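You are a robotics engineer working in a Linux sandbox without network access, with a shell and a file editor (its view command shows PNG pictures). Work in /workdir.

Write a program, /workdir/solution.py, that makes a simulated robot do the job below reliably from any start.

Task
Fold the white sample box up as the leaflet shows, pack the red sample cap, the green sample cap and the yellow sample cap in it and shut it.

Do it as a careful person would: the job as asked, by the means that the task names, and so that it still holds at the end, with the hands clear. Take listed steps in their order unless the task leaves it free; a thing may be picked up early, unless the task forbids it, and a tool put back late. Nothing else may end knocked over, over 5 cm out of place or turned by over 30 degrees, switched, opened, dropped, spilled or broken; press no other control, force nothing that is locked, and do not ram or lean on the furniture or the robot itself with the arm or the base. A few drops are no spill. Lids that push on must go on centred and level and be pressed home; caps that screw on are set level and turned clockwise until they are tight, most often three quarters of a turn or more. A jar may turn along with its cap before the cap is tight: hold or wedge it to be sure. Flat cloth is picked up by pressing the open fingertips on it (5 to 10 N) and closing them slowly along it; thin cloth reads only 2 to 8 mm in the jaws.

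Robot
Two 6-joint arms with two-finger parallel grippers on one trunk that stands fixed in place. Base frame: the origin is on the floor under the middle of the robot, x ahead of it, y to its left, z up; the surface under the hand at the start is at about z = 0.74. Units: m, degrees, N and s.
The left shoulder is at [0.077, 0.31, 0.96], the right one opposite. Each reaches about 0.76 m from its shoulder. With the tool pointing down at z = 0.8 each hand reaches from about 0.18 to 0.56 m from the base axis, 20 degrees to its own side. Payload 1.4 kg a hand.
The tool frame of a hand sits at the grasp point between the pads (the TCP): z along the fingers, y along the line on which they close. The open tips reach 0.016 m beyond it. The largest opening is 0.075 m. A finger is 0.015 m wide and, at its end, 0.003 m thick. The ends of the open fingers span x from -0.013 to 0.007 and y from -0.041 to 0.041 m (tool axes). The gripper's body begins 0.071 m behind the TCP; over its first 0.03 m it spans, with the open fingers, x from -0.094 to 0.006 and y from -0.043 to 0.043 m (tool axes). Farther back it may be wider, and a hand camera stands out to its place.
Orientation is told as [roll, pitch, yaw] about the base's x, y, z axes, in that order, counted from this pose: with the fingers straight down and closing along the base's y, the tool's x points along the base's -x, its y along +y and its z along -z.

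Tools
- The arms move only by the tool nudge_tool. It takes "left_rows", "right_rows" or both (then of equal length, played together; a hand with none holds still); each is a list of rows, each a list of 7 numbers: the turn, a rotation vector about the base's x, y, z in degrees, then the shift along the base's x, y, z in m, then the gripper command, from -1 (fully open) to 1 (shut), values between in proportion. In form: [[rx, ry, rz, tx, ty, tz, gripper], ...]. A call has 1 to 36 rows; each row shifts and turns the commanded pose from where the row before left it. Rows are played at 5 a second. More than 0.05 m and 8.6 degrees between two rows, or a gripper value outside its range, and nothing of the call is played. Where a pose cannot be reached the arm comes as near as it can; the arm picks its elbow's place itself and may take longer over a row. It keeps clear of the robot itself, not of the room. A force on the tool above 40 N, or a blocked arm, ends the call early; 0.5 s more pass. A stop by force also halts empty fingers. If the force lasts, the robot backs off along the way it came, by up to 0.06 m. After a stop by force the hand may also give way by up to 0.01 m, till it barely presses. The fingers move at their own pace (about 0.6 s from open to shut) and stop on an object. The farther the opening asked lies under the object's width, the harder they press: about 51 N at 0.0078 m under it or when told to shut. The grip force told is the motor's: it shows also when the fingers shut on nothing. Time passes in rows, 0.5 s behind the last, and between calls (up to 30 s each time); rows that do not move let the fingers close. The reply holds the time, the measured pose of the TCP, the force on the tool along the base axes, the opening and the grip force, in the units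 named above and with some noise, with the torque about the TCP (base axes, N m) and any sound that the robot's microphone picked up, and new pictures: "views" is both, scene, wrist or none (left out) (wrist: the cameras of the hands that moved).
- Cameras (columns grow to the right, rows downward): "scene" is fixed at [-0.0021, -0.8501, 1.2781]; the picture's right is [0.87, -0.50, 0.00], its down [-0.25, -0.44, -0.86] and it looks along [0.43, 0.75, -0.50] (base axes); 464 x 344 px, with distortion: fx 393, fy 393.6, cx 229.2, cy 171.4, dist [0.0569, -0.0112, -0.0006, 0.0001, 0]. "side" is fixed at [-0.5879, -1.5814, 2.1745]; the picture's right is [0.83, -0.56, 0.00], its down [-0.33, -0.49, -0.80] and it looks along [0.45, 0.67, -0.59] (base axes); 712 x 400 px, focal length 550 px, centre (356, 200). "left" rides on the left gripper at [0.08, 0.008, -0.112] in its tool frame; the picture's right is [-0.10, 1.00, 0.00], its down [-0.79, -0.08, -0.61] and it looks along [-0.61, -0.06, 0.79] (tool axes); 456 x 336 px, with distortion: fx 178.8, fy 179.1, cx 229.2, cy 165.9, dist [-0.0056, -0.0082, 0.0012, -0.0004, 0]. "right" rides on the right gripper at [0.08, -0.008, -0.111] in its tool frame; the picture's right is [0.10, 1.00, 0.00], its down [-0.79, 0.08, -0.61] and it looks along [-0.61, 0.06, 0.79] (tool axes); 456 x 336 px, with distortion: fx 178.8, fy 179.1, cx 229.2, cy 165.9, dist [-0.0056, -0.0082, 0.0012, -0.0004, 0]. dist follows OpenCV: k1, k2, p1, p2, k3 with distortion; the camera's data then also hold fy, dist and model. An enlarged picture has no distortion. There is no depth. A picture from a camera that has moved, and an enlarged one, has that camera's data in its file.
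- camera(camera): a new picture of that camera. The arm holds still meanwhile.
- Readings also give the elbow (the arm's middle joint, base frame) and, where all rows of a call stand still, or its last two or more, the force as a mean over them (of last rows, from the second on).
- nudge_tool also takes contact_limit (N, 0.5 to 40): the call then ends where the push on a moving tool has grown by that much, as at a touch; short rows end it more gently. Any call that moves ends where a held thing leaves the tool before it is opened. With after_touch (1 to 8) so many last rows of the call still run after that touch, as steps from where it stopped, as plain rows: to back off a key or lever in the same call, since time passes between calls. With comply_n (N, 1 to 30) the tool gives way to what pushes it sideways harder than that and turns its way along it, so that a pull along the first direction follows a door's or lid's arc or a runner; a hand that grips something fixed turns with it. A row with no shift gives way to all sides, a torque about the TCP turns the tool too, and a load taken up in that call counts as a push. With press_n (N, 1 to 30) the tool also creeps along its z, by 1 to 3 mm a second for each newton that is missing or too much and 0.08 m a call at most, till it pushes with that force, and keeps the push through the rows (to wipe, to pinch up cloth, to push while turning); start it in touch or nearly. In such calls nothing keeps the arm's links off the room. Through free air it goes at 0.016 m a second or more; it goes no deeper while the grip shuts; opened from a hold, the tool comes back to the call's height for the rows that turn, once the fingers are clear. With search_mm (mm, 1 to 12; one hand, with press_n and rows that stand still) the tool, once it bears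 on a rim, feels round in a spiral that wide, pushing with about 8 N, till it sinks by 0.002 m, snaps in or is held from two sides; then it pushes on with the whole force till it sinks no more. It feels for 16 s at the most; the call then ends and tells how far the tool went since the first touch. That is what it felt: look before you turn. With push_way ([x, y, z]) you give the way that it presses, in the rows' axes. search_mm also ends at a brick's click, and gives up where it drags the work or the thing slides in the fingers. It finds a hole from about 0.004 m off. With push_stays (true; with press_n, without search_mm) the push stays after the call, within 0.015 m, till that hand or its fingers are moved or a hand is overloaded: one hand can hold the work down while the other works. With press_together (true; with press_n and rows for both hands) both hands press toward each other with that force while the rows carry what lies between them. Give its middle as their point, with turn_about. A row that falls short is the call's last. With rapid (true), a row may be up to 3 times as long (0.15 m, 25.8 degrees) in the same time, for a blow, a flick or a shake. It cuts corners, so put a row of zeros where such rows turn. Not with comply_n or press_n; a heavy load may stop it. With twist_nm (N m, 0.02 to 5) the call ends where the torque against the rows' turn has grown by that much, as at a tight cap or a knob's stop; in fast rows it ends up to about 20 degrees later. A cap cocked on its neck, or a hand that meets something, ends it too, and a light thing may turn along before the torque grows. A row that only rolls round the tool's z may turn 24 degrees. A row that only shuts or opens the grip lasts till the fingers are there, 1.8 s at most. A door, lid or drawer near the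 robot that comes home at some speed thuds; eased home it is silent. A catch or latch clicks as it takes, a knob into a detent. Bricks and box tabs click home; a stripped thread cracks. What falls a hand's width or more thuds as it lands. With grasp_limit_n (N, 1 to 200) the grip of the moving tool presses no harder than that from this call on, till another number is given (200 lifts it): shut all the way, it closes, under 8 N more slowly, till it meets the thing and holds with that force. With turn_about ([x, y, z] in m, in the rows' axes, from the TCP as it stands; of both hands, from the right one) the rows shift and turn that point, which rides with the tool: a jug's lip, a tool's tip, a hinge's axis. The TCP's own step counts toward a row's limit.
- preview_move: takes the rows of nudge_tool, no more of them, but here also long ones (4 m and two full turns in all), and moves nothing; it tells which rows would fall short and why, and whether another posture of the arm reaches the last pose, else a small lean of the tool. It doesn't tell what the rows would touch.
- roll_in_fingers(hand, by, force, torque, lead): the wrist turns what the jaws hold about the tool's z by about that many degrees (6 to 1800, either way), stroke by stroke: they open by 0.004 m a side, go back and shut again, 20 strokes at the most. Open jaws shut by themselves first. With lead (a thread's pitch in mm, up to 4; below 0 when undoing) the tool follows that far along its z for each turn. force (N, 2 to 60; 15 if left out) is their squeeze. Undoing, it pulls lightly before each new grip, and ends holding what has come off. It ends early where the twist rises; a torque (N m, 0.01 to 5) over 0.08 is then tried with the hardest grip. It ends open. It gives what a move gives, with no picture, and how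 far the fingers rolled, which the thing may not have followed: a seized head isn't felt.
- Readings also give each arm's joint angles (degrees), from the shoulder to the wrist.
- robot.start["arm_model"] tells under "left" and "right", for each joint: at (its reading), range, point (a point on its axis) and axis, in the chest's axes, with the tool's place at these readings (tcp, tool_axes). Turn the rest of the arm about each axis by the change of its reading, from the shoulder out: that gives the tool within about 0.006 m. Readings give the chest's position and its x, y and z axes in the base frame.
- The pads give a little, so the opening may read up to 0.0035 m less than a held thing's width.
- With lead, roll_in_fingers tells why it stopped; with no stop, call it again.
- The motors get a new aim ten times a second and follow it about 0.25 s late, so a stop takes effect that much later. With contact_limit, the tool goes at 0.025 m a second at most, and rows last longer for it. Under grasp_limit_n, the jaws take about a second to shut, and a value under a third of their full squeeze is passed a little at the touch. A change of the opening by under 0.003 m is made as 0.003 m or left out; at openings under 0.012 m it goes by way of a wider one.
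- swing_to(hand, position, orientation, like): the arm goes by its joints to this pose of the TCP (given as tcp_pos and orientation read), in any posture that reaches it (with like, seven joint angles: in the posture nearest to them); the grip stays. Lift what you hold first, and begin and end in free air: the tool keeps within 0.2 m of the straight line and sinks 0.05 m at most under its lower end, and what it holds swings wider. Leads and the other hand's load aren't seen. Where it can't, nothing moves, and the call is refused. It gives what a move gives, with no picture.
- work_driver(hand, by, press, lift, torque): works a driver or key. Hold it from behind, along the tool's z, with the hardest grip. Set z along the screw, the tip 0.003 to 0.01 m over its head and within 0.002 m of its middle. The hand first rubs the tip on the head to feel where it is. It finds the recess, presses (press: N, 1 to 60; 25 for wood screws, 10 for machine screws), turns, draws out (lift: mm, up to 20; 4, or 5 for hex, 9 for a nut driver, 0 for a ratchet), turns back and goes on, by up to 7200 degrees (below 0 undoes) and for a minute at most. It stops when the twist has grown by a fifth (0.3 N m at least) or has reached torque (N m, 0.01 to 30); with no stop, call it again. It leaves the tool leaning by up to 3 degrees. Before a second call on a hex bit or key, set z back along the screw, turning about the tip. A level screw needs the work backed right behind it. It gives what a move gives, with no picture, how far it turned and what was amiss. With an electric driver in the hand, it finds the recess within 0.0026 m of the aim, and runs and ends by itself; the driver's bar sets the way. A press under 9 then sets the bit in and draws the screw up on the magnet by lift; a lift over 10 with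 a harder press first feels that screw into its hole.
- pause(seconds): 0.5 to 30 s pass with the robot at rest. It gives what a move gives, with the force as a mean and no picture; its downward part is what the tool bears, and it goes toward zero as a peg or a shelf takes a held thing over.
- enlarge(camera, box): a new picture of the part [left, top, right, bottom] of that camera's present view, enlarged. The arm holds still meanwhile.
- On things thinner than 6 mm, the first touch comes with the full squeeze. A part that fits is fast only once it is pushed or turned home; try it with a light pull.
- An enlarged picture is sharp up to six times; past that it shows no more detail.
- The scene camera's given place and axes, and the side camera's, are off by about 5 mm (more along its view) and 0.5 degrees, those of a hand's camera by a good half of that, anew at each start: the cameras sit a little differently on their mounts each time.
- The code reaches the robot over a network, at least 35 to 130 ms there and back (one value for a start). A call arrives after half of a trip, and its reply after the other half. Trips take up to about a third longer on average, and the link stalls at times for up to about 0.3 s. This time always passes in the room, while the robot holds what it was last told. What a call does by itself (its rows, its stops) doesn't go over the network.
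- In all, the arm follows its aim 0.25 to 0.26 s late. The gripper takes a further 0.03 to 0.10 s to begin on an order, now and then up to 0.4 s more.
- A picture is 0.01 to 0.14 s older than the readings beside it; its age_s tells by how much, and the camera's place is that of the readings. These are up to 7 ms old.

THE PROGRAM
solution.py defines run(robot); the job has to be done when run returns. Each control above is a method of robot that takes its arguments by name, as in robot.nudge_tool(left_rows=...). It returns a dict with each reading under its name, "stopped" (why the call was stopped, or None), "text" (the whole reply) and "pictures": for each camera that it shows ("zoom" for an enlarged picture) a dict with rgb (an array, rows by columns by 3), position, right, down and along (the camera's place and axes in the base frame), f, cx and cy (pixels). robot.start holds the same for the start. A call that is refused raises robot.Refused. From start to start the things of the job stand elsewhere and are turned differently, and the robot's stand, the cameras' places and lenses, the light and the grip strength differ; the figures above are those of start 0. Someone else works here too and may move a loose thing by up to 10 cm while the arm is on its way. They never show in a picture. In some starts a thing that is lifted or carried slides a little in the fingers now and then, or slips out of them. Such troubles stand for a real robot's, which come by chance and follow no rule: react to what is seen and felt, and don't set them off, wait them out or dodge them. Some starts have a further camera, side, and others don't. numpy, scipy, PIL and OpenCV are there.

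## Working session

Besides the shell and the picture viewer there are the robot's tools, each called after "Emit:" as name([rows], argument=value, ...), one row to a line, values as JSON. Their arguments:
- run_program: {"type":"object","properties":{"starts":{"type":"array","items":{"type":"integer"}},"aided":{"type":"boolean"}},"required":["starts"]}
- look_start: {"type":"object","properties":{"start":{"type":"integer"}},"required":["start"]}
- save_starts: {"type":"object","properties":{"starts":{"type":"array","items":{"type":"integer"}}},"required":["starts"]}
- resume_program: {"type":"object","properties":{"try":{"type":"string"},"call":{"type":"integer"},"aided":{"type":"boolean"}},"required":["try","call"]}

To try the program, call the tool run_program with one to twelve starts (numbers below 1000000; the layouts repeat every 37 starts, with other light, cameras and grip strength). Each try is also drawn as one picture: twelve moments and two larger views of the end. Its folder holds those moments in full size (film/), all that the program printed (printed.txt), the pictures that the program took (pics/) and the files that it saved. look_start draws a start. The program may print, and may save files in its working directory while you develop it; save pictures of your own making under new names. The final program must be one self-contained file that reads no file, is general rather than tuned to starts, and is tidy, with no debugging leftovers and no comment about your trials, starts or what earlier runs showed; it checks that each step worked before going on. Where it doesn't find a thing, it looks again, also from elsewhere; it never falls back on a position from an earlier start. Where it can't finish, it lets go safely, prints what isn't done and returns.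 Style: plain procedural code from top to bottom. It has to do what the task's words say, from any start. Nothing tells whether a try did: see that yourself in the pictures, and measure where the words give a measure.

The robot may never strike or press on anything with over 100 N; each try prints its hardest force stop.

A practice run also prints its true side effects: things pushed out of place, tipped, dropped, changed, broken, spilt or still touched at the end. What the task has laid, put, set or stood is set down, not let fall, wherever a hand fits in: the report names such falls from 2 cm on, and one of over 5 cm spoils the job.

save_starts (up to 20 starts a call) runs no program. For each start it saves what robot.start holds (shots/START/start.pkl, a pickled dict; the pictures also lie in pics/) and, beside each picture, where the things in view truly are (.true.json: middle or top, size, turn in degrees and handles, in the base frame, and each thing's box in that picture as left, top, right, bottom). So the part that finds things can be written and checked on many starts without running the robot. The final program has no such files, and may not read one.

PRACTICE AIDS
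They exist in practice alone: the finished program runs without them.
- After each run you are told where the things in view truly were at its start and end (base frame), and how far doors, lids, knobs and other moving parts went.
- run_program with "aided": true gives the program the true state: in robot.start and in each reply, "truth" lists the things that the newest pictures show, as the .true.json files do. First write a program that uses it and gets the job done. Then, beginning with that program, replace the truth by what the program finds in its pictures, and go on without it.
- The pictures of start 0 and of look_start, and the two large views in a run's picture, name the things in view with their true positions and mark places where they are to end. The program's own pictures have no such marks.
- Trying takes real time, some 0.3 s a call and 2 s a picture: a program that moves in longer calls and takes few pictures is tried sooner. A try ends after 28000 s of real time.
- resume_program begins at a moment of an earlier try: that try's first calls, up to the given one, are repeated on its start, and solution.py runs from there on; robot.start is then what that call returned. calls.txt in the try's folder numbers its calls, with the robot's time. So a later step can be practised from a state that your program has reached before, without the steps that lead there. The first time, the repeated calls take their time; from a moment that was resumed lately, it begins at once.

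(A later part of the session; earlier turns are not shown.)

```bash
cd /workdir; cat src/a_base.py src/b_move.py
```

```text
"""Fold the mailer box as its leaflet shows, pack the three sample caps and shut the lid.

Lengths are in mm, angles in degrees and forces in N. The box frame has its origin under the middle of the box's
floor, y toward the lid and z up. The hand cameras fit a hinged model of the card to each picture; that gives the
box's place, its fold angles and the errors of the arms' readings. The arms are soft, so a wanted force is made by
commanding the pose that the joints' springs need for it.
"""
import re
from collections import namedtuple
from types import SimpleNamespace

import cv2
import numpy as np
from numpy.linalg import inv, norm
from scipy.spatial.transform import Rotation

HANDS = ('left', 'right')
X, Y, Z = np.eye(3)
TIP = 16 * Z
TABLE_Z = 740
POINTING_DOWN = np.diag([-1., 1, -1])
JOINTS = [0, 1, 3, 4, 5, 6]
STIFFNESS = np.array([80, 80, 80, 10, 10, 10]) * 1000.
MOST_LEAN = 54
CAP_RADIUS, CAP_HEIGHT = 29, 26
COLOURS = ('red', 'green', 'yellow')

S = SimpleNamespace()


class Mishap(Exception):
    """A move went wrong; the step can be tried again."""


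class Failed(Exception):
    """The job can't be finished."""


# ---------------------------------------------------------------- geometry

def rot(v):
    return Rotation.from_rotvec(np.radians(np.asarray(v, float))).as_matrix()


def rotvec(R):
    return np.degrees(Rotation.from_matrix(R[:3, :3]).as_rotvec())


def frame(R=np.eye(3), p=(0, 0, 0)):
    T = np.eye(4)
    T[:3, :3], T[:3, 3] = R, p
    return T


def twist(x):
    return frame(rot(x[3:6]), x[:3])


def turn_about(point, v):
    R = rot(v)
    return frame(R, point - R @ point)


def flat_frame(x, y, yaw, z=TABLE_Z):
    return frame(rot(yaw * Z), (x, y, z))


def apply(T, P):
    return np.asarray(P, float) @ T[:3, :3].T + T[:3, 3]


def vec(x=0, y=0, z=0):
    return np.array([x, y, z], float)


def unit(v):
    return v / np.maximum(norm(v, axis=-1, keepdims=True), 1e-9)


def cos_sin(a):
    return np.cos(np.radians(a)), np.sin(np.radians(a))


def wrap(a):
    return (a + 180) % 360 - 180


def other(h):
    return 'left' if h == 'right' else 'right'


# ---------------------------------------------------------------- the arms and their errors

def read_pose(h):
    R = Rotation.from_euler('xyz', S.reading[h + '_orientation'], degrees=True).as_matrix()
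    return frame(R @ POINTING_DOWN, np.array(S.reading[h + '_tcp_pos']) * 1000)


def read_joints(h):
    return np.array(S.reading[h + '_joint angles'])[JOINTS]


def opening(h):
    return S.reading[h + '_gripper_width'] * 1000


def nearest_rotation(A):
    U, _, V = np.linalg.svd(A)
    return U @ V


def arm_model(start, h):
    m = start['arm_model'][h]
    chest = frame(nearest_rotation(np.array(start['chest axes']).T), np.array(start['chest position']) * 1000)
    tool = chest @ frame(nearest_rotation(np.array(m['tool_axes']).T), np.array(m['tcp']) * 1000)
    return SimpleNamespace(at=np.array(m['at'])[JOINTS], range=np.array(m['range'])[JOINTS], tool=tool,
                           points=apply(chest, np.array(m['point'])[JOINTS] * 1000),
                           axes=unit(np.array(m['axis'])[JOINTS] @ chest[:3, :3].T))


def forward(h, q):
    """The tool's pose, and a point and the axis of each joint."""
    m = S.arm[h]
    T, points, axes = np.eye(4), np.zeros((6, 3)), np.zeros((6, 3))
    for i, R in enumerate(rot(m.axes * (q - m.at)[:, None])):
        points[i], axes[i] = apply(T, m.points[i]), T[:3, :3] @ m.axes[i]
        T = T @ frame(R, m.points[i] - R @ m.points[i])
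    return T @ m.tool, points, axes


def inverse(h, T):
    """Joint angles for a pose, and by how much they miss it."""
    m = S.arm[h]
    d = T[:3, 3] - m.points[0]
    q = np.array([np.degrees(np.arctan2(d[1], d[0])) * m.axes[0, 2], 45, 85, 40, 90, 0])
    for _ in range(50):
        now, points, axes = forward(h, q)
        e = np.r_[T[:3, 3] - now[:3, 3], 200 * np.radians(rotvec(T @ inv(now)))]
        if norm(e) < 0.05:
            break
        J = np.c_[np.cross(axes, now[:3, 3] - points), 200 * axes].T
        dq = np.degrees(np.linalg.solve(J.T @ J + 10 * np.eye(6), J.T @ e))
        q = np.clip(q + dq * min(1, 20 / np.abs(dq).max()), *m.range.T)
    return q, norm(e)


# The estimate holds the box's x, y, yaw and z, and for each arm: joint offsets, joint scale errors, the error of
# its base, and what is left over at the hand in its present posture.
ARM_PART = {'left': slice(4, 28), 'right': slice(28, 52)}
ARM_SPREAD = np.array([1, 1, 1.5, 2, 2, 3] + [0.5] * 6 + [2.5, 2.5, 2.5, 0.4, 1, 0.3] + [1.2] * 3 + [0.4] * 3)


def box_frame(x=None):
    return flat_frame(*(S.estimate if x is None else x)[:4])


def true_pose(h, T, q, x=None):
    e = (S.estimate if x is None else x)[ARM_PART[h]]
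    base = frame(p=S.arm[h].points[0])
    return (base @ twist(e[12:18]) @ inv(base) @ forward(h, q + e[:6] + e[6:12] * np.radians(q))[0]
            @ inv(forward(h, q)[0]) @ T @ twist(e[18:]))


def hand_in_box(h):
    return inv(box_frame()) @ true_pose(h, read_pose(h), read_joints(h))


def where(h, at=TIP):
    return apply(hand_in_box(h), at)


def hand_parts(w):
    """Convex parts of a hand in its tool frame: the fingers, then the body."""
    tip = [(7, 0, 16), (-6, 0, 16), (7, 3, 16), (-6, 3, 16)]
    middle = [(7, 0, -12), (7, 8, -12), (-32, 0, -12), (-32, 8, -12)]
    root = [(7, 0, -64), (7, 29, -64), (-96, 0, -55), (-96, 12, -55)]
    fingers = [(np.array(p, float) + w / 2 * Y) * [1, s, 1] for p in (tip + middle, middle + root) for s in (1, -1)]
    return fingers + [np.array([(x, y, z) for x in (8, -96) for y in (-46, 46) for z in (-60, -150)], float)]


CAMERA_BODY = np.array([(x, y, z) for x in (68, 110) for y in (-24, 24) for z in (-102, -140)], float)

# ---------------------------------------------------------------- motion

# An aim puts the tool's point `at` on P with the orientation R (box frame), the jaws at w, pushing with F.
Aim = namedtuple('Aim', 'P R w F at', defaults=(0, vec(), TIP))


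def pointing(camera, *leans):
    """Fingers down with the camera toward that azimuth of the box; then the body leans toward (x, y), pair by pair."""
    R = rot((camera + 180) * Z) @ POINTING_DOWN
    for x, y in leans:
        R = rot((-y, x, 0)) @ R
    return R


def fingertip(R, toward, w):
    """The tip of the finger that lies toward the given direction."""
    return TIP + np.sign(R[:, 1] @ toward) * w / 2 * Y


def shifted(a, d):
    return a._replace(P=a.P + d, F=vec())


def wanted_pose(a):
    return box_frame() @ frame(a.R, a.P - a.R @ a.at)


def in_reach(h, a, elbow=33):
    T = wanted_pose(a)
    q, miss = inverse(h, T @ inv(true_pose(h, T, inverse(h, T)[0])) @ T)
    return miss < 1 and q[2] > elbow and np.abs(q[:, None] - S.arm[h].range).min() > 4


def trunk_gap(a):
    """How far the hand and its camera keep off the plate that carries the arms."""
    P = apply(wanted_pose(a), np.vstack(hand_parts(75) + [CAMERA_BODY]))
    return np.hypot(np.maximum(P[:, 0] - 150, 0), np.maximum(P[:, 2] - 860, 0)).min()


def eased(h, a, also=(), most=30):
    """The aim's orientation, leant toward the shoulder as far as the reach asks."""
    d = unit((apply(inv(box_frame()), S.arm[h].points[0]) - a.P) * [1, 1, 0])
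    for lean in np.arange(0, most + 1, 3):
        R = rot(lean * np.cross(Z, d)) @ a.R
        if all(in_reach(h, a._replace(P=P, R=R)) for P in (a.P, *also)):
            break
    return R


def springs(h, q, a):
    """The joints' deflection that makes an aim's force, and the share of it at which the arm isn't taken for blocked."""
    now, points, axes = forward(h, q)
    J = np.cross(axes, apply(now, a.at) - points)
    give = J @ box_frame()[:3, :3] @ a.F / STIFFNESS
    return np.degrees(give), 68 / max(norm(give @ J) - 2.7 * norm(a.F), 68)


def unstretched(h, T, at):
    """The elbow must keep off its stop, so the hand leans about its point `at` toward the shoulder, or else falls short."""
    P = apply(T, at)
    inward = unit((S.arm[h].points[0] - P) * [1, 1, 0])
    spare = np.clip(MOST_LEAN + 1 - np.degrees(np.arccos(np.clip(-T[2, 2], -1, 1))), 0, 20)
    for more in range(36):
        nearer = frame(p=max(more - spare, 0) * inward) @ turn_about(P, min(more, spare) * np.cross(Z, inward)) @ T
        q, miss = inverse(h, nearer)
        if q[2] > (25 if miss < 1 else 45):
            break
    return nearer


def command(h, a):
    """The pose to command for an aim, and the jaws' opening."""
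    T = wanted_pose(a)
    q, _ = inverse(h, T)
    give, share = springs(h, q, a)
    T = forward(h, q + share * give)[0] @ inv(forward(h, q)[0]) @ T @ inv(true_pose(h, T, q)) @ T
    return unstretched(h, frame(p=S.bias[h][:3]) @ turn_about(apply(T, a.at), S.bias[h][3:]) @ T, a.at), a.w


def call(name, **arguments):
    try:
        reply = getattr(S.robot, name)(**arguments)
    except S.robot.Refused as refusal:
        raise Mishap(str(refusal))
    if 'left_tcp_pos' in reply:
        S.reading = reply
    S.clicked |= any('click' in str(v) for k, v in reply.items() if 'sound' in k or 'heard' in k)
    return reply


def part_way(A, B, t):
    return frame(rot(t * rotvec(B @ inv(A))) @ A[:3, :3], A[:3, 3] + t * (B - A)[:3, 3])


def steps_to(h, goals, step, turn):
    out, last = [], S.sent[h][0]
    for T, w in goals:
        n = max(1, int(np.ceil(max(norm((T - last)[:3, 3]) / step, norm(rotvec(T @ inv(last))) / turn) - 1e-6)))
        out += [(part_way(last, T, i / n), w) for i in range(1, n + 1)]
        last = T
    return out


def row_between(A, B, w):
    return [float(v) for v in (*rotvec(B @ inv(A)), *(B - A)[:3, 3] / 1000, np.clip(1 - w / 37.5, -1, 1))]


def play(goals, step=20, turn=8, wait=0, **options):
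    """Send commanded poses as rows, the hands in step. A row that falls short ends its call; the rest is sent anew."""
    paths = {h: steps_to(h, G, step, turn) for h, G in goals.items()}
    n = max(map(len, paths.values())) + wait
    paths = {h: path + path[-1:] * (n - len(path)) for h, path in paths.items()}
    for _ in range(n // 36 + 4):
        poses = {h: [S.sent[h]] + steps_to(h, path[:36], 49, 8.5)[:36] for h, path in paths.items()}
        count = max(map(len, poses.values())) - 1
        poses = {h: P + P[-1:] * (count + 1 - len(P)) for h, P in poses.items()}
        rows = {h + '_rows': [row_between(A, B, w) for (A, _), (B, w) in zip(P, P[1:])] for h, P in poses.items()}
        reply = call('nudge_tool', **rows, **options)
        short = {h: re.search(r'row (\d+):.*?short by ([\d.]+) m and ([\d.]+)', str(v)) for h in paths
                 for k, v in reply.items() if k.startswith(h + ' hand out of reach')}
        count = min([count] + [int(m[1]) for m in short.values() if m])
        for h, P in poses.items():
            (A, _), (B, w) = P[count - 1:count + 1]
            if short.get(h):
                missed = (1000 * float(short[h][2]) + 3 * float(short[h][3])) / (
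                    norm((B - A)[:3, 3]) + 3 * norm(rotvec(B @ inv(A))) + 0.1)
                B = part_way(B, A, min(missed, 1))
            S.sent[h] = read_pose(h) if reply.get('stopped') else B, w
            S.lost[h] |= bool(reply.get('stopped') or short.get(h))
        if reply.get('stopped'):
            raise Mishap(reply['stopped'])
        paths = {h: path[count:] for h, path in paths.items()}
        if not any(paths.values()):
            return
    raise Mishap('an arm cannot get to where it is wanted')


def take_stock(h):
    """In free air a hand stands where it was sent. Where the sum of its rows is in doubt, it is sent there by its joints."""
    T, (sent, w) = read_pose(h), S.sent[h]
    if S.lost[h] or norm((T - sent)[:3, 3]) > 9 or norm(rotvec(T @ inv(sent))) > 3:
        angles = Rotation.from_matrix(sent[:3, :3] @ POINTING_DOWN).as_euler('xyz', degrees=True)
        S.sent[h] = T, w
        if norm((T - sent)[:3, 3]) > 45:
            raise Mishap('the %s hand is held up' % h)
        reply = call('swing_to', hand=h, position=(sent[:3, 3] / 1000).tolist(), orientation=angles.tolist(),
                     like=list(S.reading[h + '_joint angles']))
        if reply.get('stopped'):
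            raise Mishap(reply['stopped'])
        S.sent[h], S.lost[h] = (sent, w), False


def move(h, *aims, steady=True, **options):
    """Move one hand through its aims. A hand that holds the box down answers the push, and the box follows it."""
    goals, o = {h: [command(h, a) for a in aims]}, other(h)
    if S.holding[o] and steady:
        goals[o] = [holding_command(o, -0.8 * aims[-1].F)]
    play(goals, **options)
    if S.holding[o]:
        now = apply(box_frame(), where(o))
        S.estimate[:2] += (now - S.held_at)[:2]
        S.held_at = now


def learn(h, a, gain=1., most=60):
    """Take the hand's lag behind an aim into its later commands."""
    T, B = hand_in_box(h), box_frame()[:3, :3]
    e = a.P - apply(T, a.at)
    S.bias[h] = S.bias[h] + gain * np.r_[B @ e, B @ rotvec(a.R @ T[:3, :3].T)]
    S.bias[h][:3] *= min(1, most / max(norm(S.bias[h][:3]), 1e-6))
    S.bias[h][3:] = np.clip(S.bias[h][3:], -12, 12)
    return norm(e)


def forget(h):
    S.bias[h] = np.zeros(6)


def settle(h, a, times=2, step=15):
    for i in range(times):
        move(h, a, step=step, wait=1)
        miss = learn(h, a, 0.7 if i else 1)
        if miss > 25:
            raise Mishap('the %s hand is held up' % h)
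        if miss < 1.5:
            break


def trace(h, aims, gain=0.7, most=40, limit=28, times=1):
    """Go from aim to aim against a load. While the hand lags far behind one, it pushes harder, up to so many times."""
    for a in aims:
        for _ in range(times):
            move(h, a, step=15, turn=5, wait=1)
            miss = learn(h, a, gain, most)
            if miss > limit:
                raise Mishap('the %s hand is held up' % h)
            if miss < 8:
                break


def lowest(T):
    return apply(T, np.vstack(hand_parts(40) + [CAMERA_BODY]))[:, 2].min() - S.estimate[3]


def travel(h, a, clear=75):
    """Go through free air by the joints, with the hand kept above everything on the table."""
    forget(h)
    start, (goal, w) = S.sent[h][0], command(h, a)
    q0, q1 = inverse(h, start)[0], inverse(h, goal)[0]
    wrists = forward(h, q0)[1][3], forward(h, q1)[1][3]
    n = int(max(np.abs(q1 - q0).max() / 7, norm((goal - start)[:3, 3]) / 35)) + 1
    path = [start]
    for t in np.arange(1, n) / n:
        T, points, _ = forward(h, q0 + t * (q1 - q0))
        path.append(frame(p=(1 - t) * wrists[0] + t * wrists[1] - points[3]) @ T)
    path = [unstretched(h, frame(p=max(0, clear - lowest(T)) * Z) @ T, TIP) for T in path + [goal]]
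    play({h: [(T, w) for T in path + [goal]]}, step=40, turn=8.4, wait=1)
    take_stock(h)


def from_table(P, R):
    """An aim given in the robot's base frame, with heights above the table."""
    B = inv(box_frame())
    return Aim(apply(B, P + S.estimate[3] * Z), B[:3, :3] @ R)


def park(h, clear=75):
    release(h)
    a = from_table(vec(280, 380 if h == 'left' else -380, 200), POINTING_DOWN)
    if norm(where(h) - a.P) > 30:
        travel(h, a._replace(w=75), clear)


def holding_command(h, side=vec()):
    q, _ = inverse(h, wanted_pose(S.holding[h]))
    for share in np.arange(1, 0.3, -0.05):
        a = S.holding[h]._replace(F=side * [1, 1, 0] + share * S.holding[h].F)
        if springs(h, q, a)[1] == 1:
            break
    return command(h, a)


def hold(h, P, R, force=18):
    """Press the card down on the table with the shut fingertips."""
    if S.holding[h] and norm(S.holding[h].P - P) < 1:
        return
    release(h)
    a = Aim(P, eased(h, Aim(P, R), [P + 70 * Z]), F=-force * Z)
    travel(h, shifted(a, 70 * Z))
    look(h)
    move(h, shifted(a, 8 * Z), step=25)
    move(h, a._replace(F=-2 * Z), step=4, wait=1)
    S.holding[h] = a
    play({h: [holding_command(h)]}, step=25, wait=1)
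    S.held_at = apply(box_frame(), where(h))


def release(h):
    a, S.holding[h] = S.holding[h], None
    if a:
        move(h, shifted(a, 0), shifted(a, 85 * Z), step=25)


def back_off():
    """Stop pushing, let go, and lift both hands straight up."""
    S.holding = dict.fromkeys(HANDS)
    for h in HANDS:
        T, w = read_pose(h), opening(h)
        if w > 1 and S.reading[h + '_grasp_force'] > 3:
            w = min(75, w + 18)
        forget(h)
        try:
            play({h: [(T, w)]}, step=30, wait=3, grasp_limit_n=200)
            play({h: [(unstretched(h, frame(p=max(0, 90 - lowest(T)) * Z) @ T, TIP), w)]}, step=15, wait=1)
        except Mishap as trouble:
            print('While backing off:', trouble)
```

```bash
cd /workdir; cat src/c_see.py
```

```text
# ---------------------------------------------------------------- the card

def panel(parent, corners, folds, cuts=()):
    """A convex panel of the flat card; its first edge is its hinge. `cuts` are further edges: start, end, outward."""
    V = np.array(corners, float)
    E = np.roll(V, -1, 0) - V
    N = unit(E[:, ::-1] * [1, -1])
    N *= np.sign(((V - V.mean(0)) * N).sum(1))[:, None]
    edges = [(V[i], E[i], N[i], i in folds) for i in range(len(V))]
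    edges += [(np.array(a), np.subtract(b, a), n, False) for a, b, n in cuts]
    rim = []
    for start, e, n, fold in edges:
        k = max(1, int(norm(e) / 5))
        rim += [(*(start + e * (j + 0.5) / k), *n, fold) for j in range(k)]
    return SimpleNamespace(parent=parent, corners=V, normals=N, offsets=(V * N).sum(1), rim=np.array(rim),
                           axis=np.cross(vec(*-N[0]), Z), hinge=vec(*V[0], 1.5))


def band(parent, half, y0, y1, folds, end=None, cuts=()):
    return panel(parent, [(-half, y0), (half, y0), (end or half, y1), (-(end or half), y1)], folds, cuts)


def card_model():
    slots = [((x, -84.5 + 2.4 * s), (x + 36, -84.5 + 2.4 * s), (0, -s)) for x in (-65.5, 29.5) for s in (1, -1)]
    tabs = [((x, -200), (x + 34, -200), (0, -1)) for x in (-64, 30)]
    card = {'floor': band(None, 86.4, -91.6, 91.6, (0, 1, 2, 3), cuts=slots),
            'front': band('floor', 88, -91.6, -142.6, (0, 2)),
            'top': band('front', 83.5, -142.6, -149.6, (0, 2)),
            'inner': band('top', 83.5, -149.6, -197, (0,), 82, tabs),
            'back': band('floor', 87, 91.6, 142.6, (0, 2)),
            'lid': band('back', 82, 142.6, 316, (0, 1, 2, 3)),
            'flap': band('lid', 77, 316, 359, (0,), 66)}
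    inner = card['inner']
    inner.rim = inner.rim[(inner.rim[:, 1] != -197) | (np.abs(np.abs(inner.rim[:, 0]) - 47) > 19)]
    for s in (1, -1):
        def ear(t, end):
            corners = [(89.7, 88.2), (136.1, 88.2), (136.1, 127), (126, end), (89.7, end)]
            return panel(('side', s), np.multiply(corners, (s, t)), (0,))
        wing = [(82, 146), (82, 309), (125.5, 292), (125.5, 196.5), (116, 175), (103, 159), (93, 151.5)]
        side = [(86.4, -88.2), (86.4, 88.2), (138, 88.2), (138, -88.2)]
        card['side', s] = panel('floor', np.multiply(side, (s, 1)), (0, 1, 3))
        card['ear', s, -1], card['ear', s, 1] = ear(-1, 147), ear(1, 145.5)
        card['wing', s] = panel('lid', np.multiply(wing, (s, 1)), (0,))
    return card


CARD = card_model()
PANELS = list(CARD)
HINGES = PANELS[1:]


def carried_by(name):
    """The panel and all that hang on it."""
    return [name] + [k for n in HINGES if CARD[n].parent == name for k in carried_by(n)]


def panel_frames(angles):
    F = {'floor': np.eye(4)}
    for n in HINGES:
        F[n] = F[CARD[n].parent] @ turn_about(CARD[n].hinge, CARD[n].axis * angles[n])
    return F


def card_corners(angles):
    F = panel_frames(angles)
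    return [apply(F[n], np.c_[p.corners, np.full(len(p.corners), 1.5)]) for n, p in CARD.items()]


def first_hit(F, eye, P, own, grow):
    """How far along the rays from the eye to P (1 at P) another panel is met."""
    nearest = np.full(len(P), np.inf)
    for j, (n, p) in enumerate(CARD.items()):
        e, D = apply(inv(F[n]), eye), (P - eye) @ F[n][:3, :3]
        t = (1.5 - e[2]) / np.where(np.abs(D[:, 2]) < 1e-6, 1e-6, D[:, 2])
        inside = ((e[:2] + t[:, None] * D[:, :2]) @ p.normals.T < p.offsets + grow).all(1)
        nearest = np.where(inside & (t > 0) & (own != j), np.minimum(nearest, t), nearest)
    return nearest


def outline(view, C, angles, leave_out=()):
    """Points at which a camera at C sees white card end against the table or a cut edge. Undersides are too dark."""
    F, eye, rows = panel_frames(angles), C[:3, 3], []
    for j, (n, p) in enumerate(CARD.items()):
        e, k = apply(inv(F[n]), eye), len(p.rim)
        up = np.sign(e[2] - 1.5)
        if n not in leave_out and up * F[n][2, 2] > -0.4:
            P, N = np.c_[p.rim[:, :2], np.full(k, 1.5 + 1.5 * up)], np.c_[p.rim[:, 2:4], np.zeros(k)]
            out = unit(np.cross(np.cross(N, Z), e - P))
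            out *= np.sign(np.einsum('ni,ni->n', out, N - 0.05 * up * Z))[:, None]
            rows.append(np.c_[apply(F[n], P), apply(F[n], P - 3 * up * Z), out @ F[n][:3, :3].T, np.full(k, j),
                              p.rim[:, 4], -3 * up * out[:, 2], 45 * (out * N).sum(1)])
    A = np.vstack(rows)
    Q = apply(inv(C), A[:, :3])
    A = A[(Q[:, 2] > 20) & (np.abs(Q[:, :2]).max(1) < 1.6 * Q[:, 2]) & (sample(view.hidden, project(view, Q), 1) < 0.01)]
    P, back, out, (own, fold, cut_width, face_width) = A[:, :3], A[:, 3:6], A[:, 6:9], A[:, 9:].T
    far = norm(P - eye, axis=1)
    pixel = far / view.f
    aside = 3 * out * pixel[:, None]
    seen = first_hit(F, eye, P, own, 1) > 1 - 2.5 / far
    cut = (fold == 0) & (cut_width > 1.2 * pixel) & (first_hit(F, eye, (P + 2 * back) / 3, own, 0.3) > 1 - 1 / far)
    white = (face_width > 3 * pixel) | np.isfinite(first_hit(F, eye, P - aside, own, -1))
    first = seen & white & (cut | np.isinf(first_hit(F, eye, P + aside, own, 1)))
    behind = first_hit(F, eye, back + aside, own, -1)
    second = seen & cut & np.isfinite(behind) & (behind > 1 + 8 / far)
    ok = np.r_[np.flatnonzero(first), np.flatnonzero(second)]
    P, out = np.vstack([P[first], back[second]]), np.vstack([out[first], -out[second]])
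    Q = apply(inv(C), P)
    U = project(view, Q)
    D = np.stack([(project(view, Q + 0.01 * r) - U) / 0.01 for r in C[:3, :3]], -1)
    across = unit(np.einsum('nij,nj->ni', D, np.cross(out, P - eye))[:, ::-1] * [1, -1])
    across *= np.sign(np.einsum('ni,nij,nj->n', across, D, out))[:, None]
    return SimpleNamespace(P=P, U=U, across=across, gradient=np.einsum('ni,nij->nj', across, D), frames=F,
                           panel=own[ok].astype(int), noise=np.hypot(0.6, (0.5 + 0.5 * fold[ok]) / pixel[ok]))


# ---------------------------------------------------------------- pictures

def project(view, Q):
    z = np.maximum(Q[..., 2], 1e-6)
    x, y = np.clip(Q[..., 0] / z, -1.9, 1.9), np.clip(Q[..., 1] / z, -1.9, 1.9)
    k1, k2, p1, p2, k3 = view.dist
    r = x * x + y * y
    return np.stack([view.f * (x * k + 2 * p1 * x * y + p2 * (r + 2 * x * x)) + view.cx,
                     view.fy * (y * k + p1 * (r + 2 * y * y) + 2 * p2 * x * y) + view.cy], -1)


def sample(image, U, outside=0):
    V = U.reshape(-1, 2).astype(np.float32)
    grid = np.vstack([V, np.zeros((1000 - len(V) % 1000, 2), np.float32)]).reshape(-1, 1000, 2)
    values = cv2.remap(image.astype(np.float32), grid, None, cv2.INTER_LINEAR, borderValue=outside)
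    return values.ravel()[:len(V)].reshape(U.shape[:-1])


def peak_shift(profile, i):
    k = np.arange(len(i))
    i = np.clip(i, 1, profile.shape[1] - 2)
    a, b, c = profile[k, i - 1], profile[k, i], profile[k, i + 1]
    return np.clip(0.5 * (a - c) / np.minimum(a - 2 * b + c, -1e-6), -1, 1)


def make_view(h, picture):
    """A picture split into what tells white card from brown table, with the robot's own parts masked."""
    rgb = cv2.GaussianBlur(picture['rgb'].astype(np.float32), (0, 0), 0.6)
    R, G, B = rgb.transpose(2, 0, 1)
    warm, off = (R - B) / (R + B + 20), np.abs(G - (R + B) / 2)
    brown = (warm > 0.19) & (warm < 0.6) & (off < 0.2 * (R - B))
    ratio = np.median(B[brown] / R[brown]) if brown.sum() > 500 else 0.45
    view = SimpleNamespace(h=h, T=read_pose(h), q=read_joints(h), w=opening(h), rgb=rgb, warm=warm, brown=brown,
                           white=B - ratio * R, pale=(np.abs(warm - 0.02) < 0.14) & (off < 0.08 * G + 4) & (G > 85),
                           f=picture['f'], fy=picture.get('fy', picture['f']), cx=picture['cx'], cy=picture['cy'],
                           dist=picture.get('dist', np.zeros(5)))
    if h not in S.mount:
        axes = nearest_rotation(np.array([picture[k] for k in ('right', 'down', 'along')]).T)
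        S.mount[h] = inv(view.T) @ frame(axes, np.array(picture['position']) * 1000)
    if view.w > 50 and len(S.mounts_seen[h]) < 5:
        S.mounts_seen[h].append(fit_mount(view))
        places, weights = zip(*S.mounts_seen[h])
        S.mount[h][:3, 3] = np.average(places, 0, np.array(weights) ** 8 + 1e-9)
    o = other(h)
    T, points, _ = forward(o, read_joints(o))
    cube = 40 * np.array([(x, y, z) for x in (1, -1) for y in (1, -1) for z in (1, -1)])
    wrist = apply(T, (-44, 0, -150))
    links = [np.vstack([a + cube, b + cube]) for a, b in ((wrist, points[3]), (points[3], points[2]))]
    theirs = [apply(T, P) for P in hand_parts(opening(o)) + [CAMERA_BODY]] + links
    mask = np.zeros(R.shape, np.uint8)
    for P in hand_parts(view.w) + [apply(inv(view.T), P) for P in theirs]:
        Q = apply(inv(S.mount[h]), P)
        Q = Q[Q[:, 2] > 3]
        if len(Q) > 2:
            cv2.fillConvexPoly(mask, cv2.convexHull(project(view, Q).round().astype(np.int32)), 1)
    view.hidden = cv2.dilate(mask, np.ones((5, 5), np.uint8)).astype(np.float32)
    return view


def take_view(h):
    """A picture lags behind a move, so the arm rests first."""
    call('pause', seconds=0.5)
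    return make_view(h, call('camera', camera=h)['pictures'][h])


def camera_pose(view, x=None):
    return true_pose(view.h, view.T, view.q, x) @ S.mount[view.h]


def fit_mount(view):
    """Where the camera truly sits on its hand, from the outline of the open fingers; and how well that fits."""
    zi, zo = np.arange(14, -21, -3.), np.arange(14, -29, -3.)
    inner = np.c_[np.interp(-zi, [-14, -8, 20], [-7, -13, -38.4]), np.interp(-zi, [-14, 0, 20], [0.3, 0.6, 1.8]), zi]
    outer = np.c_[6 + 0 * zo, np.interp(-zo, [-14, -8, 11, 28], [2.8, 4, 7.3, 14.3]), zo]
    P = np.vstack([inner, outer, (6, 1.2, 14.9)]) + view.w / 2 * Y
    along = np.array([(0.68, 0, 0.73)] * len(zi) + [(0, -0.25, 0.97)] * len(zo) + [Y])
    out = np.array([-Y] * len(zi) + [Y] * len(zo) + [Z])
    P, along, out = [np.vstack([A, A * [1, -1, 1]]) for A in (P, along, out)]
    M, x = S.mount[view.h], vec()

    def pixels(x, P):
        return project(view, apply(inv(M), P) - x)

    for reach in (10, 7, 4, 3, 3):
        U, t = pixels(x, P), np.arange(-reach, reach + 0.1, 0.5)
        n = unit((pixels(x, P + along) - U)[:, ::-1] * [1, -1])
        n *= np.sign(((pixels(x, P + out) - U) * n).sum(1))[:, None]
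        deep, inside, outside = [sample(view.rgb[..., 0], U[:, None] + (t + d)[:, None] * n[:, None])
                                 for d in (-2, -0.8, 0.8)]
        rise = (outside - inside) * (deep < 115)
        r = t[rise.argmax(1)] + 0.5 * peak_shift(rise, rise.argmax(1))
        J, d = np.stack([((pixels(x + e, P) - U) * n).sum(1) for e in np.eye(3)], 1), vec()
        for scale in (0.5, 0.3, 0.2, 0.15):
            w = np.clip(rise.max(1) / 25, 0, 1) ** 2 / (1 + ((r - J @ d) / (scale * reach)) ** 2)
            d = np.linalg.solve(J.T @ (J * w[:, None]) + 0.01 * np.eye(3), J.T @ (w * r) - 0.01 * x)
        x = x + d
    return apply(M, x), (np.abs(r - J @ d) < 0.7).mean()


def find_edges(view, o, spread):
    """For each outline point: how far across the outline a step from white to brown or dark lies, and how clear it is."""
    t = np.arange(-np.ceil(2.5 * spread.max()) - 2, np.ceil(2.5 * spread.max()) + 2.5)
    G = o.U[:, None] + t[:, None] * o.across[:, None]
    white, warm, red, t = sample(view.white, G), sample(view.warm, G), sample(view.rgb[..., 0], G), t[2:-2]
    drop, inside = white[:, 1:-3] - white[:, 3:-1], np.minimum(warm[:, :-4], warm[:, 1:-3])
    browner = (np.maximum(warm[:, 3:-1], warm[:, 4:]) - inside) / 0.08
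    darker = (0.75 - red[:, 4:] / (red[:, :-4] + 1)) / 0.15 * (red[:, :-4] > 80)
    tint = np.clip(np.maximum(browner, darker), 0, 1)
    clear = np.clip(5 * drop / (np.maximum(white[:, :-4], white[:, 1:-3]).clip(0) + 25), 0, 1) * tint
    clear *= (inside < 0.17) & (sample(view.hidden, G, 1)[:, 2:-2] < 0.01) & (np.abs(t) <= 2.5 * spread[:, None] + 0.5)
    clear[:, 1:-1] *= (drop[:, 1:-1] >= drop[:, :-2]) & (drop[:, 1:-1] > drop[:, 2:])
    clear[:, [0, -1]] = 0
    i = (clear * np.exp(-0.5 * (t / (1.6 * spread[:, None])) ** 2)).argmax(1)
    return t[i] + peak_shift(drop, i), clear[np.arange(len(i)), i]


def unknown_panels(but=None):
    return [k for n in S.unknown if n != but for k in carried_by(n)]


def fit_card(view, C0, cov, seed=0):
    """Refine the camera's pose in the box frame, and the doubtful hinge angles, on the card's edges.

    With a seed the fit begins at a random one of the likely poses.
    """
    leave_out = unknown_panels()
    free = [n for n in HINGES if S.doubt[n] > 0 and n not in leave_out]
    moves = np.array([[p in carried_by(n) for n in free] for p in PANELS], float)
    prior = np.diag([0.] * 6 + [S.doubt[n] ** -2. for n in free])
    prior[:6, :6] = inv(cov)
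    unsure = inv(prior)
    x = bool(seed) * np.linalg.cholesky(unsure) @ np.random.default_rng(seed).normal(size=len(prior))

    def posed(x):
        return SimpleNamespace(C=frame(rot(x[3:6]) @ C0[:3, :3], C0[:3, 3] + x[:3]), shift=x[:6], hits=0, share=0, score=0,
                               angles={**S.angle, **{n: S.angle[n] + a for n, a in zip(free, x[6:])}})

    fit = posed(x)
    for turn in range(10):
        o = outline(view, fit.C, fit.angles, leave_out)
        if len(o.P) < 10:
            return fit
        swings = [np.cross(o.frames[n][:3, :3] @ CARD[n].axis, o.P - apply(o.frames[n], CARD[n].hinge)) for n in free]
        J = np.column_stack([-o.gradient, np.radians(np.cross(o.gradient, o.P - fit.C[:3, 3]))]
                            + [np.radians((s * o.gradient).sum(1)) * moves[o.panel, i] for i, s in enumerate(swings)])
        spread = np.clip(np.sqrt(np.einsum('ni,ij,nj->n', J, unsure, J)), 1.2, 9)
        r, clear = find_edges(view, o, spread)
        d = np.zeros(len(x))
        for scale in (1, 0.7, 0.5, 0.35, 0.35):
            w = clear / (6 * o.noise ** 2) / (1 + ((r - J @ d) / np.maximum(scale * spread, 1.5 * o.noise)) ** 2) ** 2
            post = inv(J.T @ (J * w[:, None]) + prior)
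            d = post @ (J.T @ (w * r) - prior @ x)
        x, unsure = x + d, 0.25 * unsure + post
        fit = posed(x)
        if turn >= 3 and np.abs(J @ d).max() < 0.3 and spread.max() < 2.5:
            break
    hit = (clear > 0.15) & (np.abs(r - J @ d) < 2.2 * o.noise)
    fit.cov, fit.doubt = post[:6, :6], dict(zip(free, np.sqrt(np.diag(post))[6:]))
    fit.hits, fit.share, fit.score = hit.sum(), hit.mean(), hit.sum() - (~hit).sum() - x @ prior @ x
    return fit


def scan_hinge(view, C, name):
    """The angle of a hinge, out of all it may have, that fits the picture best."""
    angles = np.arange(*S.unknown[name], 2.5)
    scores = -np.minimum(((angles - S.angle[name]) / 12) ** 2, 3)
    for i, a in enumerate(angles):
        o = outline(view, C, {**S.angle, name: a}, unknown_panels(but=name))
        if len(o.P):
            r, clear = find_edges(view, o, np.full(len(o.P), 1.4))
            scores[i] += (np.minimum(2 * clear, 1) * np.exp(-0.5 * (r / (o.noise + 1)) ** 2) - 0.35).sum()
    rivals = scores[np.abs(angles - angles[scores.argmax()]) > 15]
    return angles[scores.argmax()], scores.max() - (rivals.max() if len(rivals) else -np.inf)


def expect(name, angle, doubt=3, anywhere=None):
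    """Note what a hinge should have come to; `anywhere` is the range in which to search for it."""
    S.angle[name], S.doubt[name] = angle, doubt
    if anywhere:
        S.unknown[name] = anywhere


def may_have_moved(mm, degrees):
    S.cov[:3, :3] += np.diag([mm, mm, degrees]) ** 2


def predicted_camera(view):
    """The camera's pose in the box frame, how it depends on the estimate, and the estimate's covariance."""
    part = ARM_PART[view.h]
    rest = np.arange(part.stop - 6, part.stop)
    x, cov = S.estimate.copy(), S.cov.copy()
    x[rest], cov[rest], cov[:, rest] = 0, 0, 0
    cov[rest, rest] = ARM_SPREAD[-6:] ** 2
    C, H = inv(box_frame(x)) @ camera_pose(view, x), np.zeros((6, len(x)))
    for i in [0, 1, 2, 3, *range(part.start, part.stop)]:
        y = x + 0.05 * np.eye(len(x))[i]
        D = inv(box_frame(y)) @ camera_pose(view, y)
        H[:, i] = np.r_[(D - C)[:3, 3], rotvec(D @ inv(C))] / 0.05
    return C, H, x, cov


def fits(fit):
    return fit.hits >= 30 and fit.share > 0.62 or fit.hits >= 15 and fit.share > 0.85


def best_fit(view, C, H, cov):
    """Fit the card where it should be; if that isn't clearly right, also from other guesses and as if it had slid."""
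    best = None
    for seed, (mm, degrees) in enumerate([(2, 0.7)] * 4 + [(14, 4)] * 20):
        prior = cov + np.diag(np.r_[mm, mm, degrees, np.zeros(len(cov) - 3)] ** 2)
        fit = fit_card(view, C, H @ prior @ H.T, seed * (seed != 4))
        fit.prior, fit.score = prior, fit.score - 0.7 * mm - 3 * bool(seed)
        if best is None or (fits(fit), fit.score) > (fits(best), best.score):
            best = fit
        if best.share > 0.88 and best.hits > 60:
            break
    return best


def absorb(view, least=0):
    """Update the box, the hinges and the arm's errors from a view. False if the card isn't where it was expected."""
    C, H, x, cov = predicted_camera(view)
    fit = best_fit(view, C, H, cov)
    if not fits(fit) or fit.share < least:
        return False
    scanned = [n for n in HINGES if n in S.unknown]
    for name in scanned:
        if name not in unknown_panels(but=name):
            angle, margin = scan_hinge(view, fit.C, name)
            if margin > 3.5:
                expect(name, angle)
                del S.unknown[name]
    if len(S.unknown) < len(scanned):
        again = best_fit(view, C, H, cov)
        fit = again if fits(again) else fit
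    V = H @ fit.prior @ H.T
    gain = fit.prior @ H.T @ inv(V)
    S.estimate, S.cov = x + gain @ fit.shift, fit.prior + gain @ (fit.cov - V) @ gain.T
    S.angle = dict(fit.angles)
    S.doubt.update({n: max(d, 1.) for n, d in fit.doubt.items()})
    for h in HANDS:
        if S.holding[h]:
            S.held_at = apply(box_frame(), where(h))
    return True


GRID_X, GRID_Y, CELL = np.arange(60, 900, 5.), np.arange(-850, 600, 5.), 5.
GRID = np.stack(np.meshgrid(GRID_X, GRID_Y, indexing='ij'), -1)


def from_above(view, image):
    """A picture laid on the table's plane; zero where the view shows nothing of it."""
    Q = apply(inv(camera_pose(view)), np.dstack([GRID, np.full(GRID.shape[:2], S.estimate[3])]))
    U = project(view, Q)
    good = (Q[..., 2] > 20) & (np.abs(Q[..., :2]).max(-1) < 1.6 * Q[..., 2]) & (norm(Q, axis=-1) < 720)
    return sample(image, U) * good * (sample(view.hidden, U, 1) < 0.01)


def draw(polygons, origin, shape):
    mask = np.zeros(shape, np.uint8)
    for P in polygons:
        cv2.fillConvexPoly(mask, ((P[:, :2] - origin)[:, ::-1] / CELL * 16).round().astype(np.int32), 1, shift=4)
    return mask


def grown(mask, mm):
    return cv2.distanceTransform((mask == 0).astype(np.uint8), cv2.DIST_L2, 5) * CELL <= mm


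def search(view):
    """Look for the box anywhere in a view, by its shape against the table, and take the place that fits best."""
    seen = from_above(view, view.pale * 1. - view.brown).astype(np.float32)
    seen = np.pad(seen, 80)
    eye = apply(inv(box_frame()), camera_pose(view)[:3, 3])
    shadow = [eye + (P - eye) * eye[2] / np.maximum(eye[2] - P[:, 2:], 0.4 * eye[2]) for P in card_corners(S.angle)]
    found = []
    for yaw in np.arange(0, 360, 5):
        inside = draw([P @ rot(yaw * Z).T for P in shadow], -400, (161, 161)) > 0
        shape = 0.25 * inside + 0.75 * (inside & grown(~inside, 25)) - (grown(inside, 25) & ~inside)
        score = cv2.matchTemplate(seen, shape.astype(np.float32), cv2.TM_CCORR)
        found.append((score.max(), *GRID[np.unravel_index(score.argmax(), score.shape)], yaw))
    tried = []
    S.cov[:3], S.cov[:, :3] = 0, 0
    may_have_moved(12, 3)
    for _, *place in sorted(found, reverse=True):
        if len(tried) < 4 and all(abs(wrap(place[2] - t[2][2])) > 12 for t in tried):
            S.estimate[:3] = place
            C, H, _, cov = predicted_camera(view)
            fit = fit_card(view, C, H @ cov @ H.T)
            tried.append((fits(fit), fit.hits * fit.share, place))
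    good, score, S.estimate[:3] = max(tried)
    return good and score > 60 and absorb(view)


def glance(h):
    """Note the box and the caps from where the hand is. False if the box isn't seen where it was expected."""
    view = take_view(h)
    found = absorb(view)
    see_caps([view])
    return found


def look(h, all_folds=False):
    """Look at the box, from higher up and from the sides if need be, and come back."""
    start, here = S.sent[h], Aim(where(h), hand_in_box(h)[:3, :3], S.sent[h][1])
    for d in (vec(), vec(0, 0, 40), vec(45, 0, 55), vec(-45, 0, 55)):
        if d.any():
            a = shifted(here, d)._replace(R=eased(h, shifted(here, d), most=18))
            if not in_reach(h, a):
                continue
            move(h, a, step=30, wait=1)
        if glance(h) and not (all_folds and S.unknown):
            if d.any() and not all_folds:
                play({h: [start]}, wait=1)
            return
    raise Mishap('the %s camera does not see the box and its folds' % h)


def inspect(h):
    look(h, all_folds=True)


def colour_mask(view, colour):
    R, G, B = view.rgb.transpose(2, 0, 1)
    mask = {'red': (R > 40) & (R - G > 0.42 * R) & (np.abs(G - B) < 0.26 * (R - B)),
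            'green': (G > 25) & (G - R > 0.15 * G) & (G - B > 0.2 * G),
            'yellow': (R > 50) & (G - B > 0.46 * R) & (G > 0.66 * R) & (G < 1.1 * R)}[colour]
    return cv2.morphologyEx((mask & (view.hidden == 0)).astype(np.uint8), cv2.MORPH_CLOSE, np.ones((3, 3), np.uint8))


def fit_cap(eye, rays, f):
    """A cap's middle from the rays that graze it, and how much of it is seen. Its size helps to tell how far it is.

    The cap's outer wall takes on the table's colour, so an outline that falls short there counts for little.
    """
    def ends(z):
        return [(eye + rays * (z + up - eye[2]) / rays[:, 2:])[:, :2] for up in (1, CAP_HEIGHT)]

    P = vec(*np.vstack(ends(S.estimate[3])).mean(0), S.estimate[3])
    for scale in (20, 20, 12, 8, 5, 3, 2, 2, 2, 2):
        (low, high), pixel, drop = ends(P[2]), norm(P - eye) / f, eye[2] - P[2]
        t = np.clip(((P[:2] - low) * (high - low)).sum(1) / (((high - low) ** 2).sum(1) + 1e-6), 0, 1)
        d = low + t[:, None] * (high - low) - P[:2]
        r, n = norm(d, axis=1) - CAP_RADIUS + pixel, unit(d)
        wall_missed = (t < 0.9) & (r < -pixel)
        w = np.where(wall_missed, 0.03, 1) / (1 + (r / scale) ** 2) ** 2
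        J = np.c_[n, np.full(len(n), CAP_RADIUS / drop)]
        prior = vec(0.5, 0.5, (w.sum() + 1) * (0.075 * scale * pixel) ** 2)
        step = np.linalg.solve(J.T @ (J * w[:, None]) + np.diag(prior), J.T @ (w * r) - prior * (P[2] - S.estimate[3]) * Z)
        P = P + vec(*step[:2]) + min(step[2] / drop, 0.3) * (eye - P)
    close = np.abs(r) < 1.5 + 1.2 * pixel
    share = len(np.unique(np.arctan2(*n[close].T) // (np.pi / 12))) / 24
    return P[:2], share * (close.mean() > 0.4 and pixel < 4.2 and abs(P[2] - S.estimate[3]) < 15)


def find_cap(view, colour):
    """The best of the patches of that colour that are shaped like a cap."""
    C, best = camera_pose(view), (None, 0)
    K = np.array([[view.f, 0, view.cx], [0, view.fy, view.cy], [0, 0, 1]])
    covered = cv2.dilate(view.hidden, np.ones((5, 5), np.uint8))
    for contour in cv2.findContours(colour_mask(view, colour), cv2.RETR_EXTERNAL, cv2.CHAIN_APPROX_NONE)[0]:
        U = contour[:, 0].astype(float)
        U = U[(sample(covered, U + 2, 1) + sample(covered, U - 2, 1)) < 0.01]
        if len(U) < 20:
            continue
        rays = np.c_[cv2.undistortPoints(U[:, None], K, np.array(view.dist, float))[:, 0], np.ones(len(U))] @ C[:3, :3].T
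        if rays[:, 2].max() < -0.1:
            middle, share = fit_cap(C[:3, 3], rays, view.f)
            if middle[0] > S.edge and share > best[1]:
                best = middle, share
    return best
```

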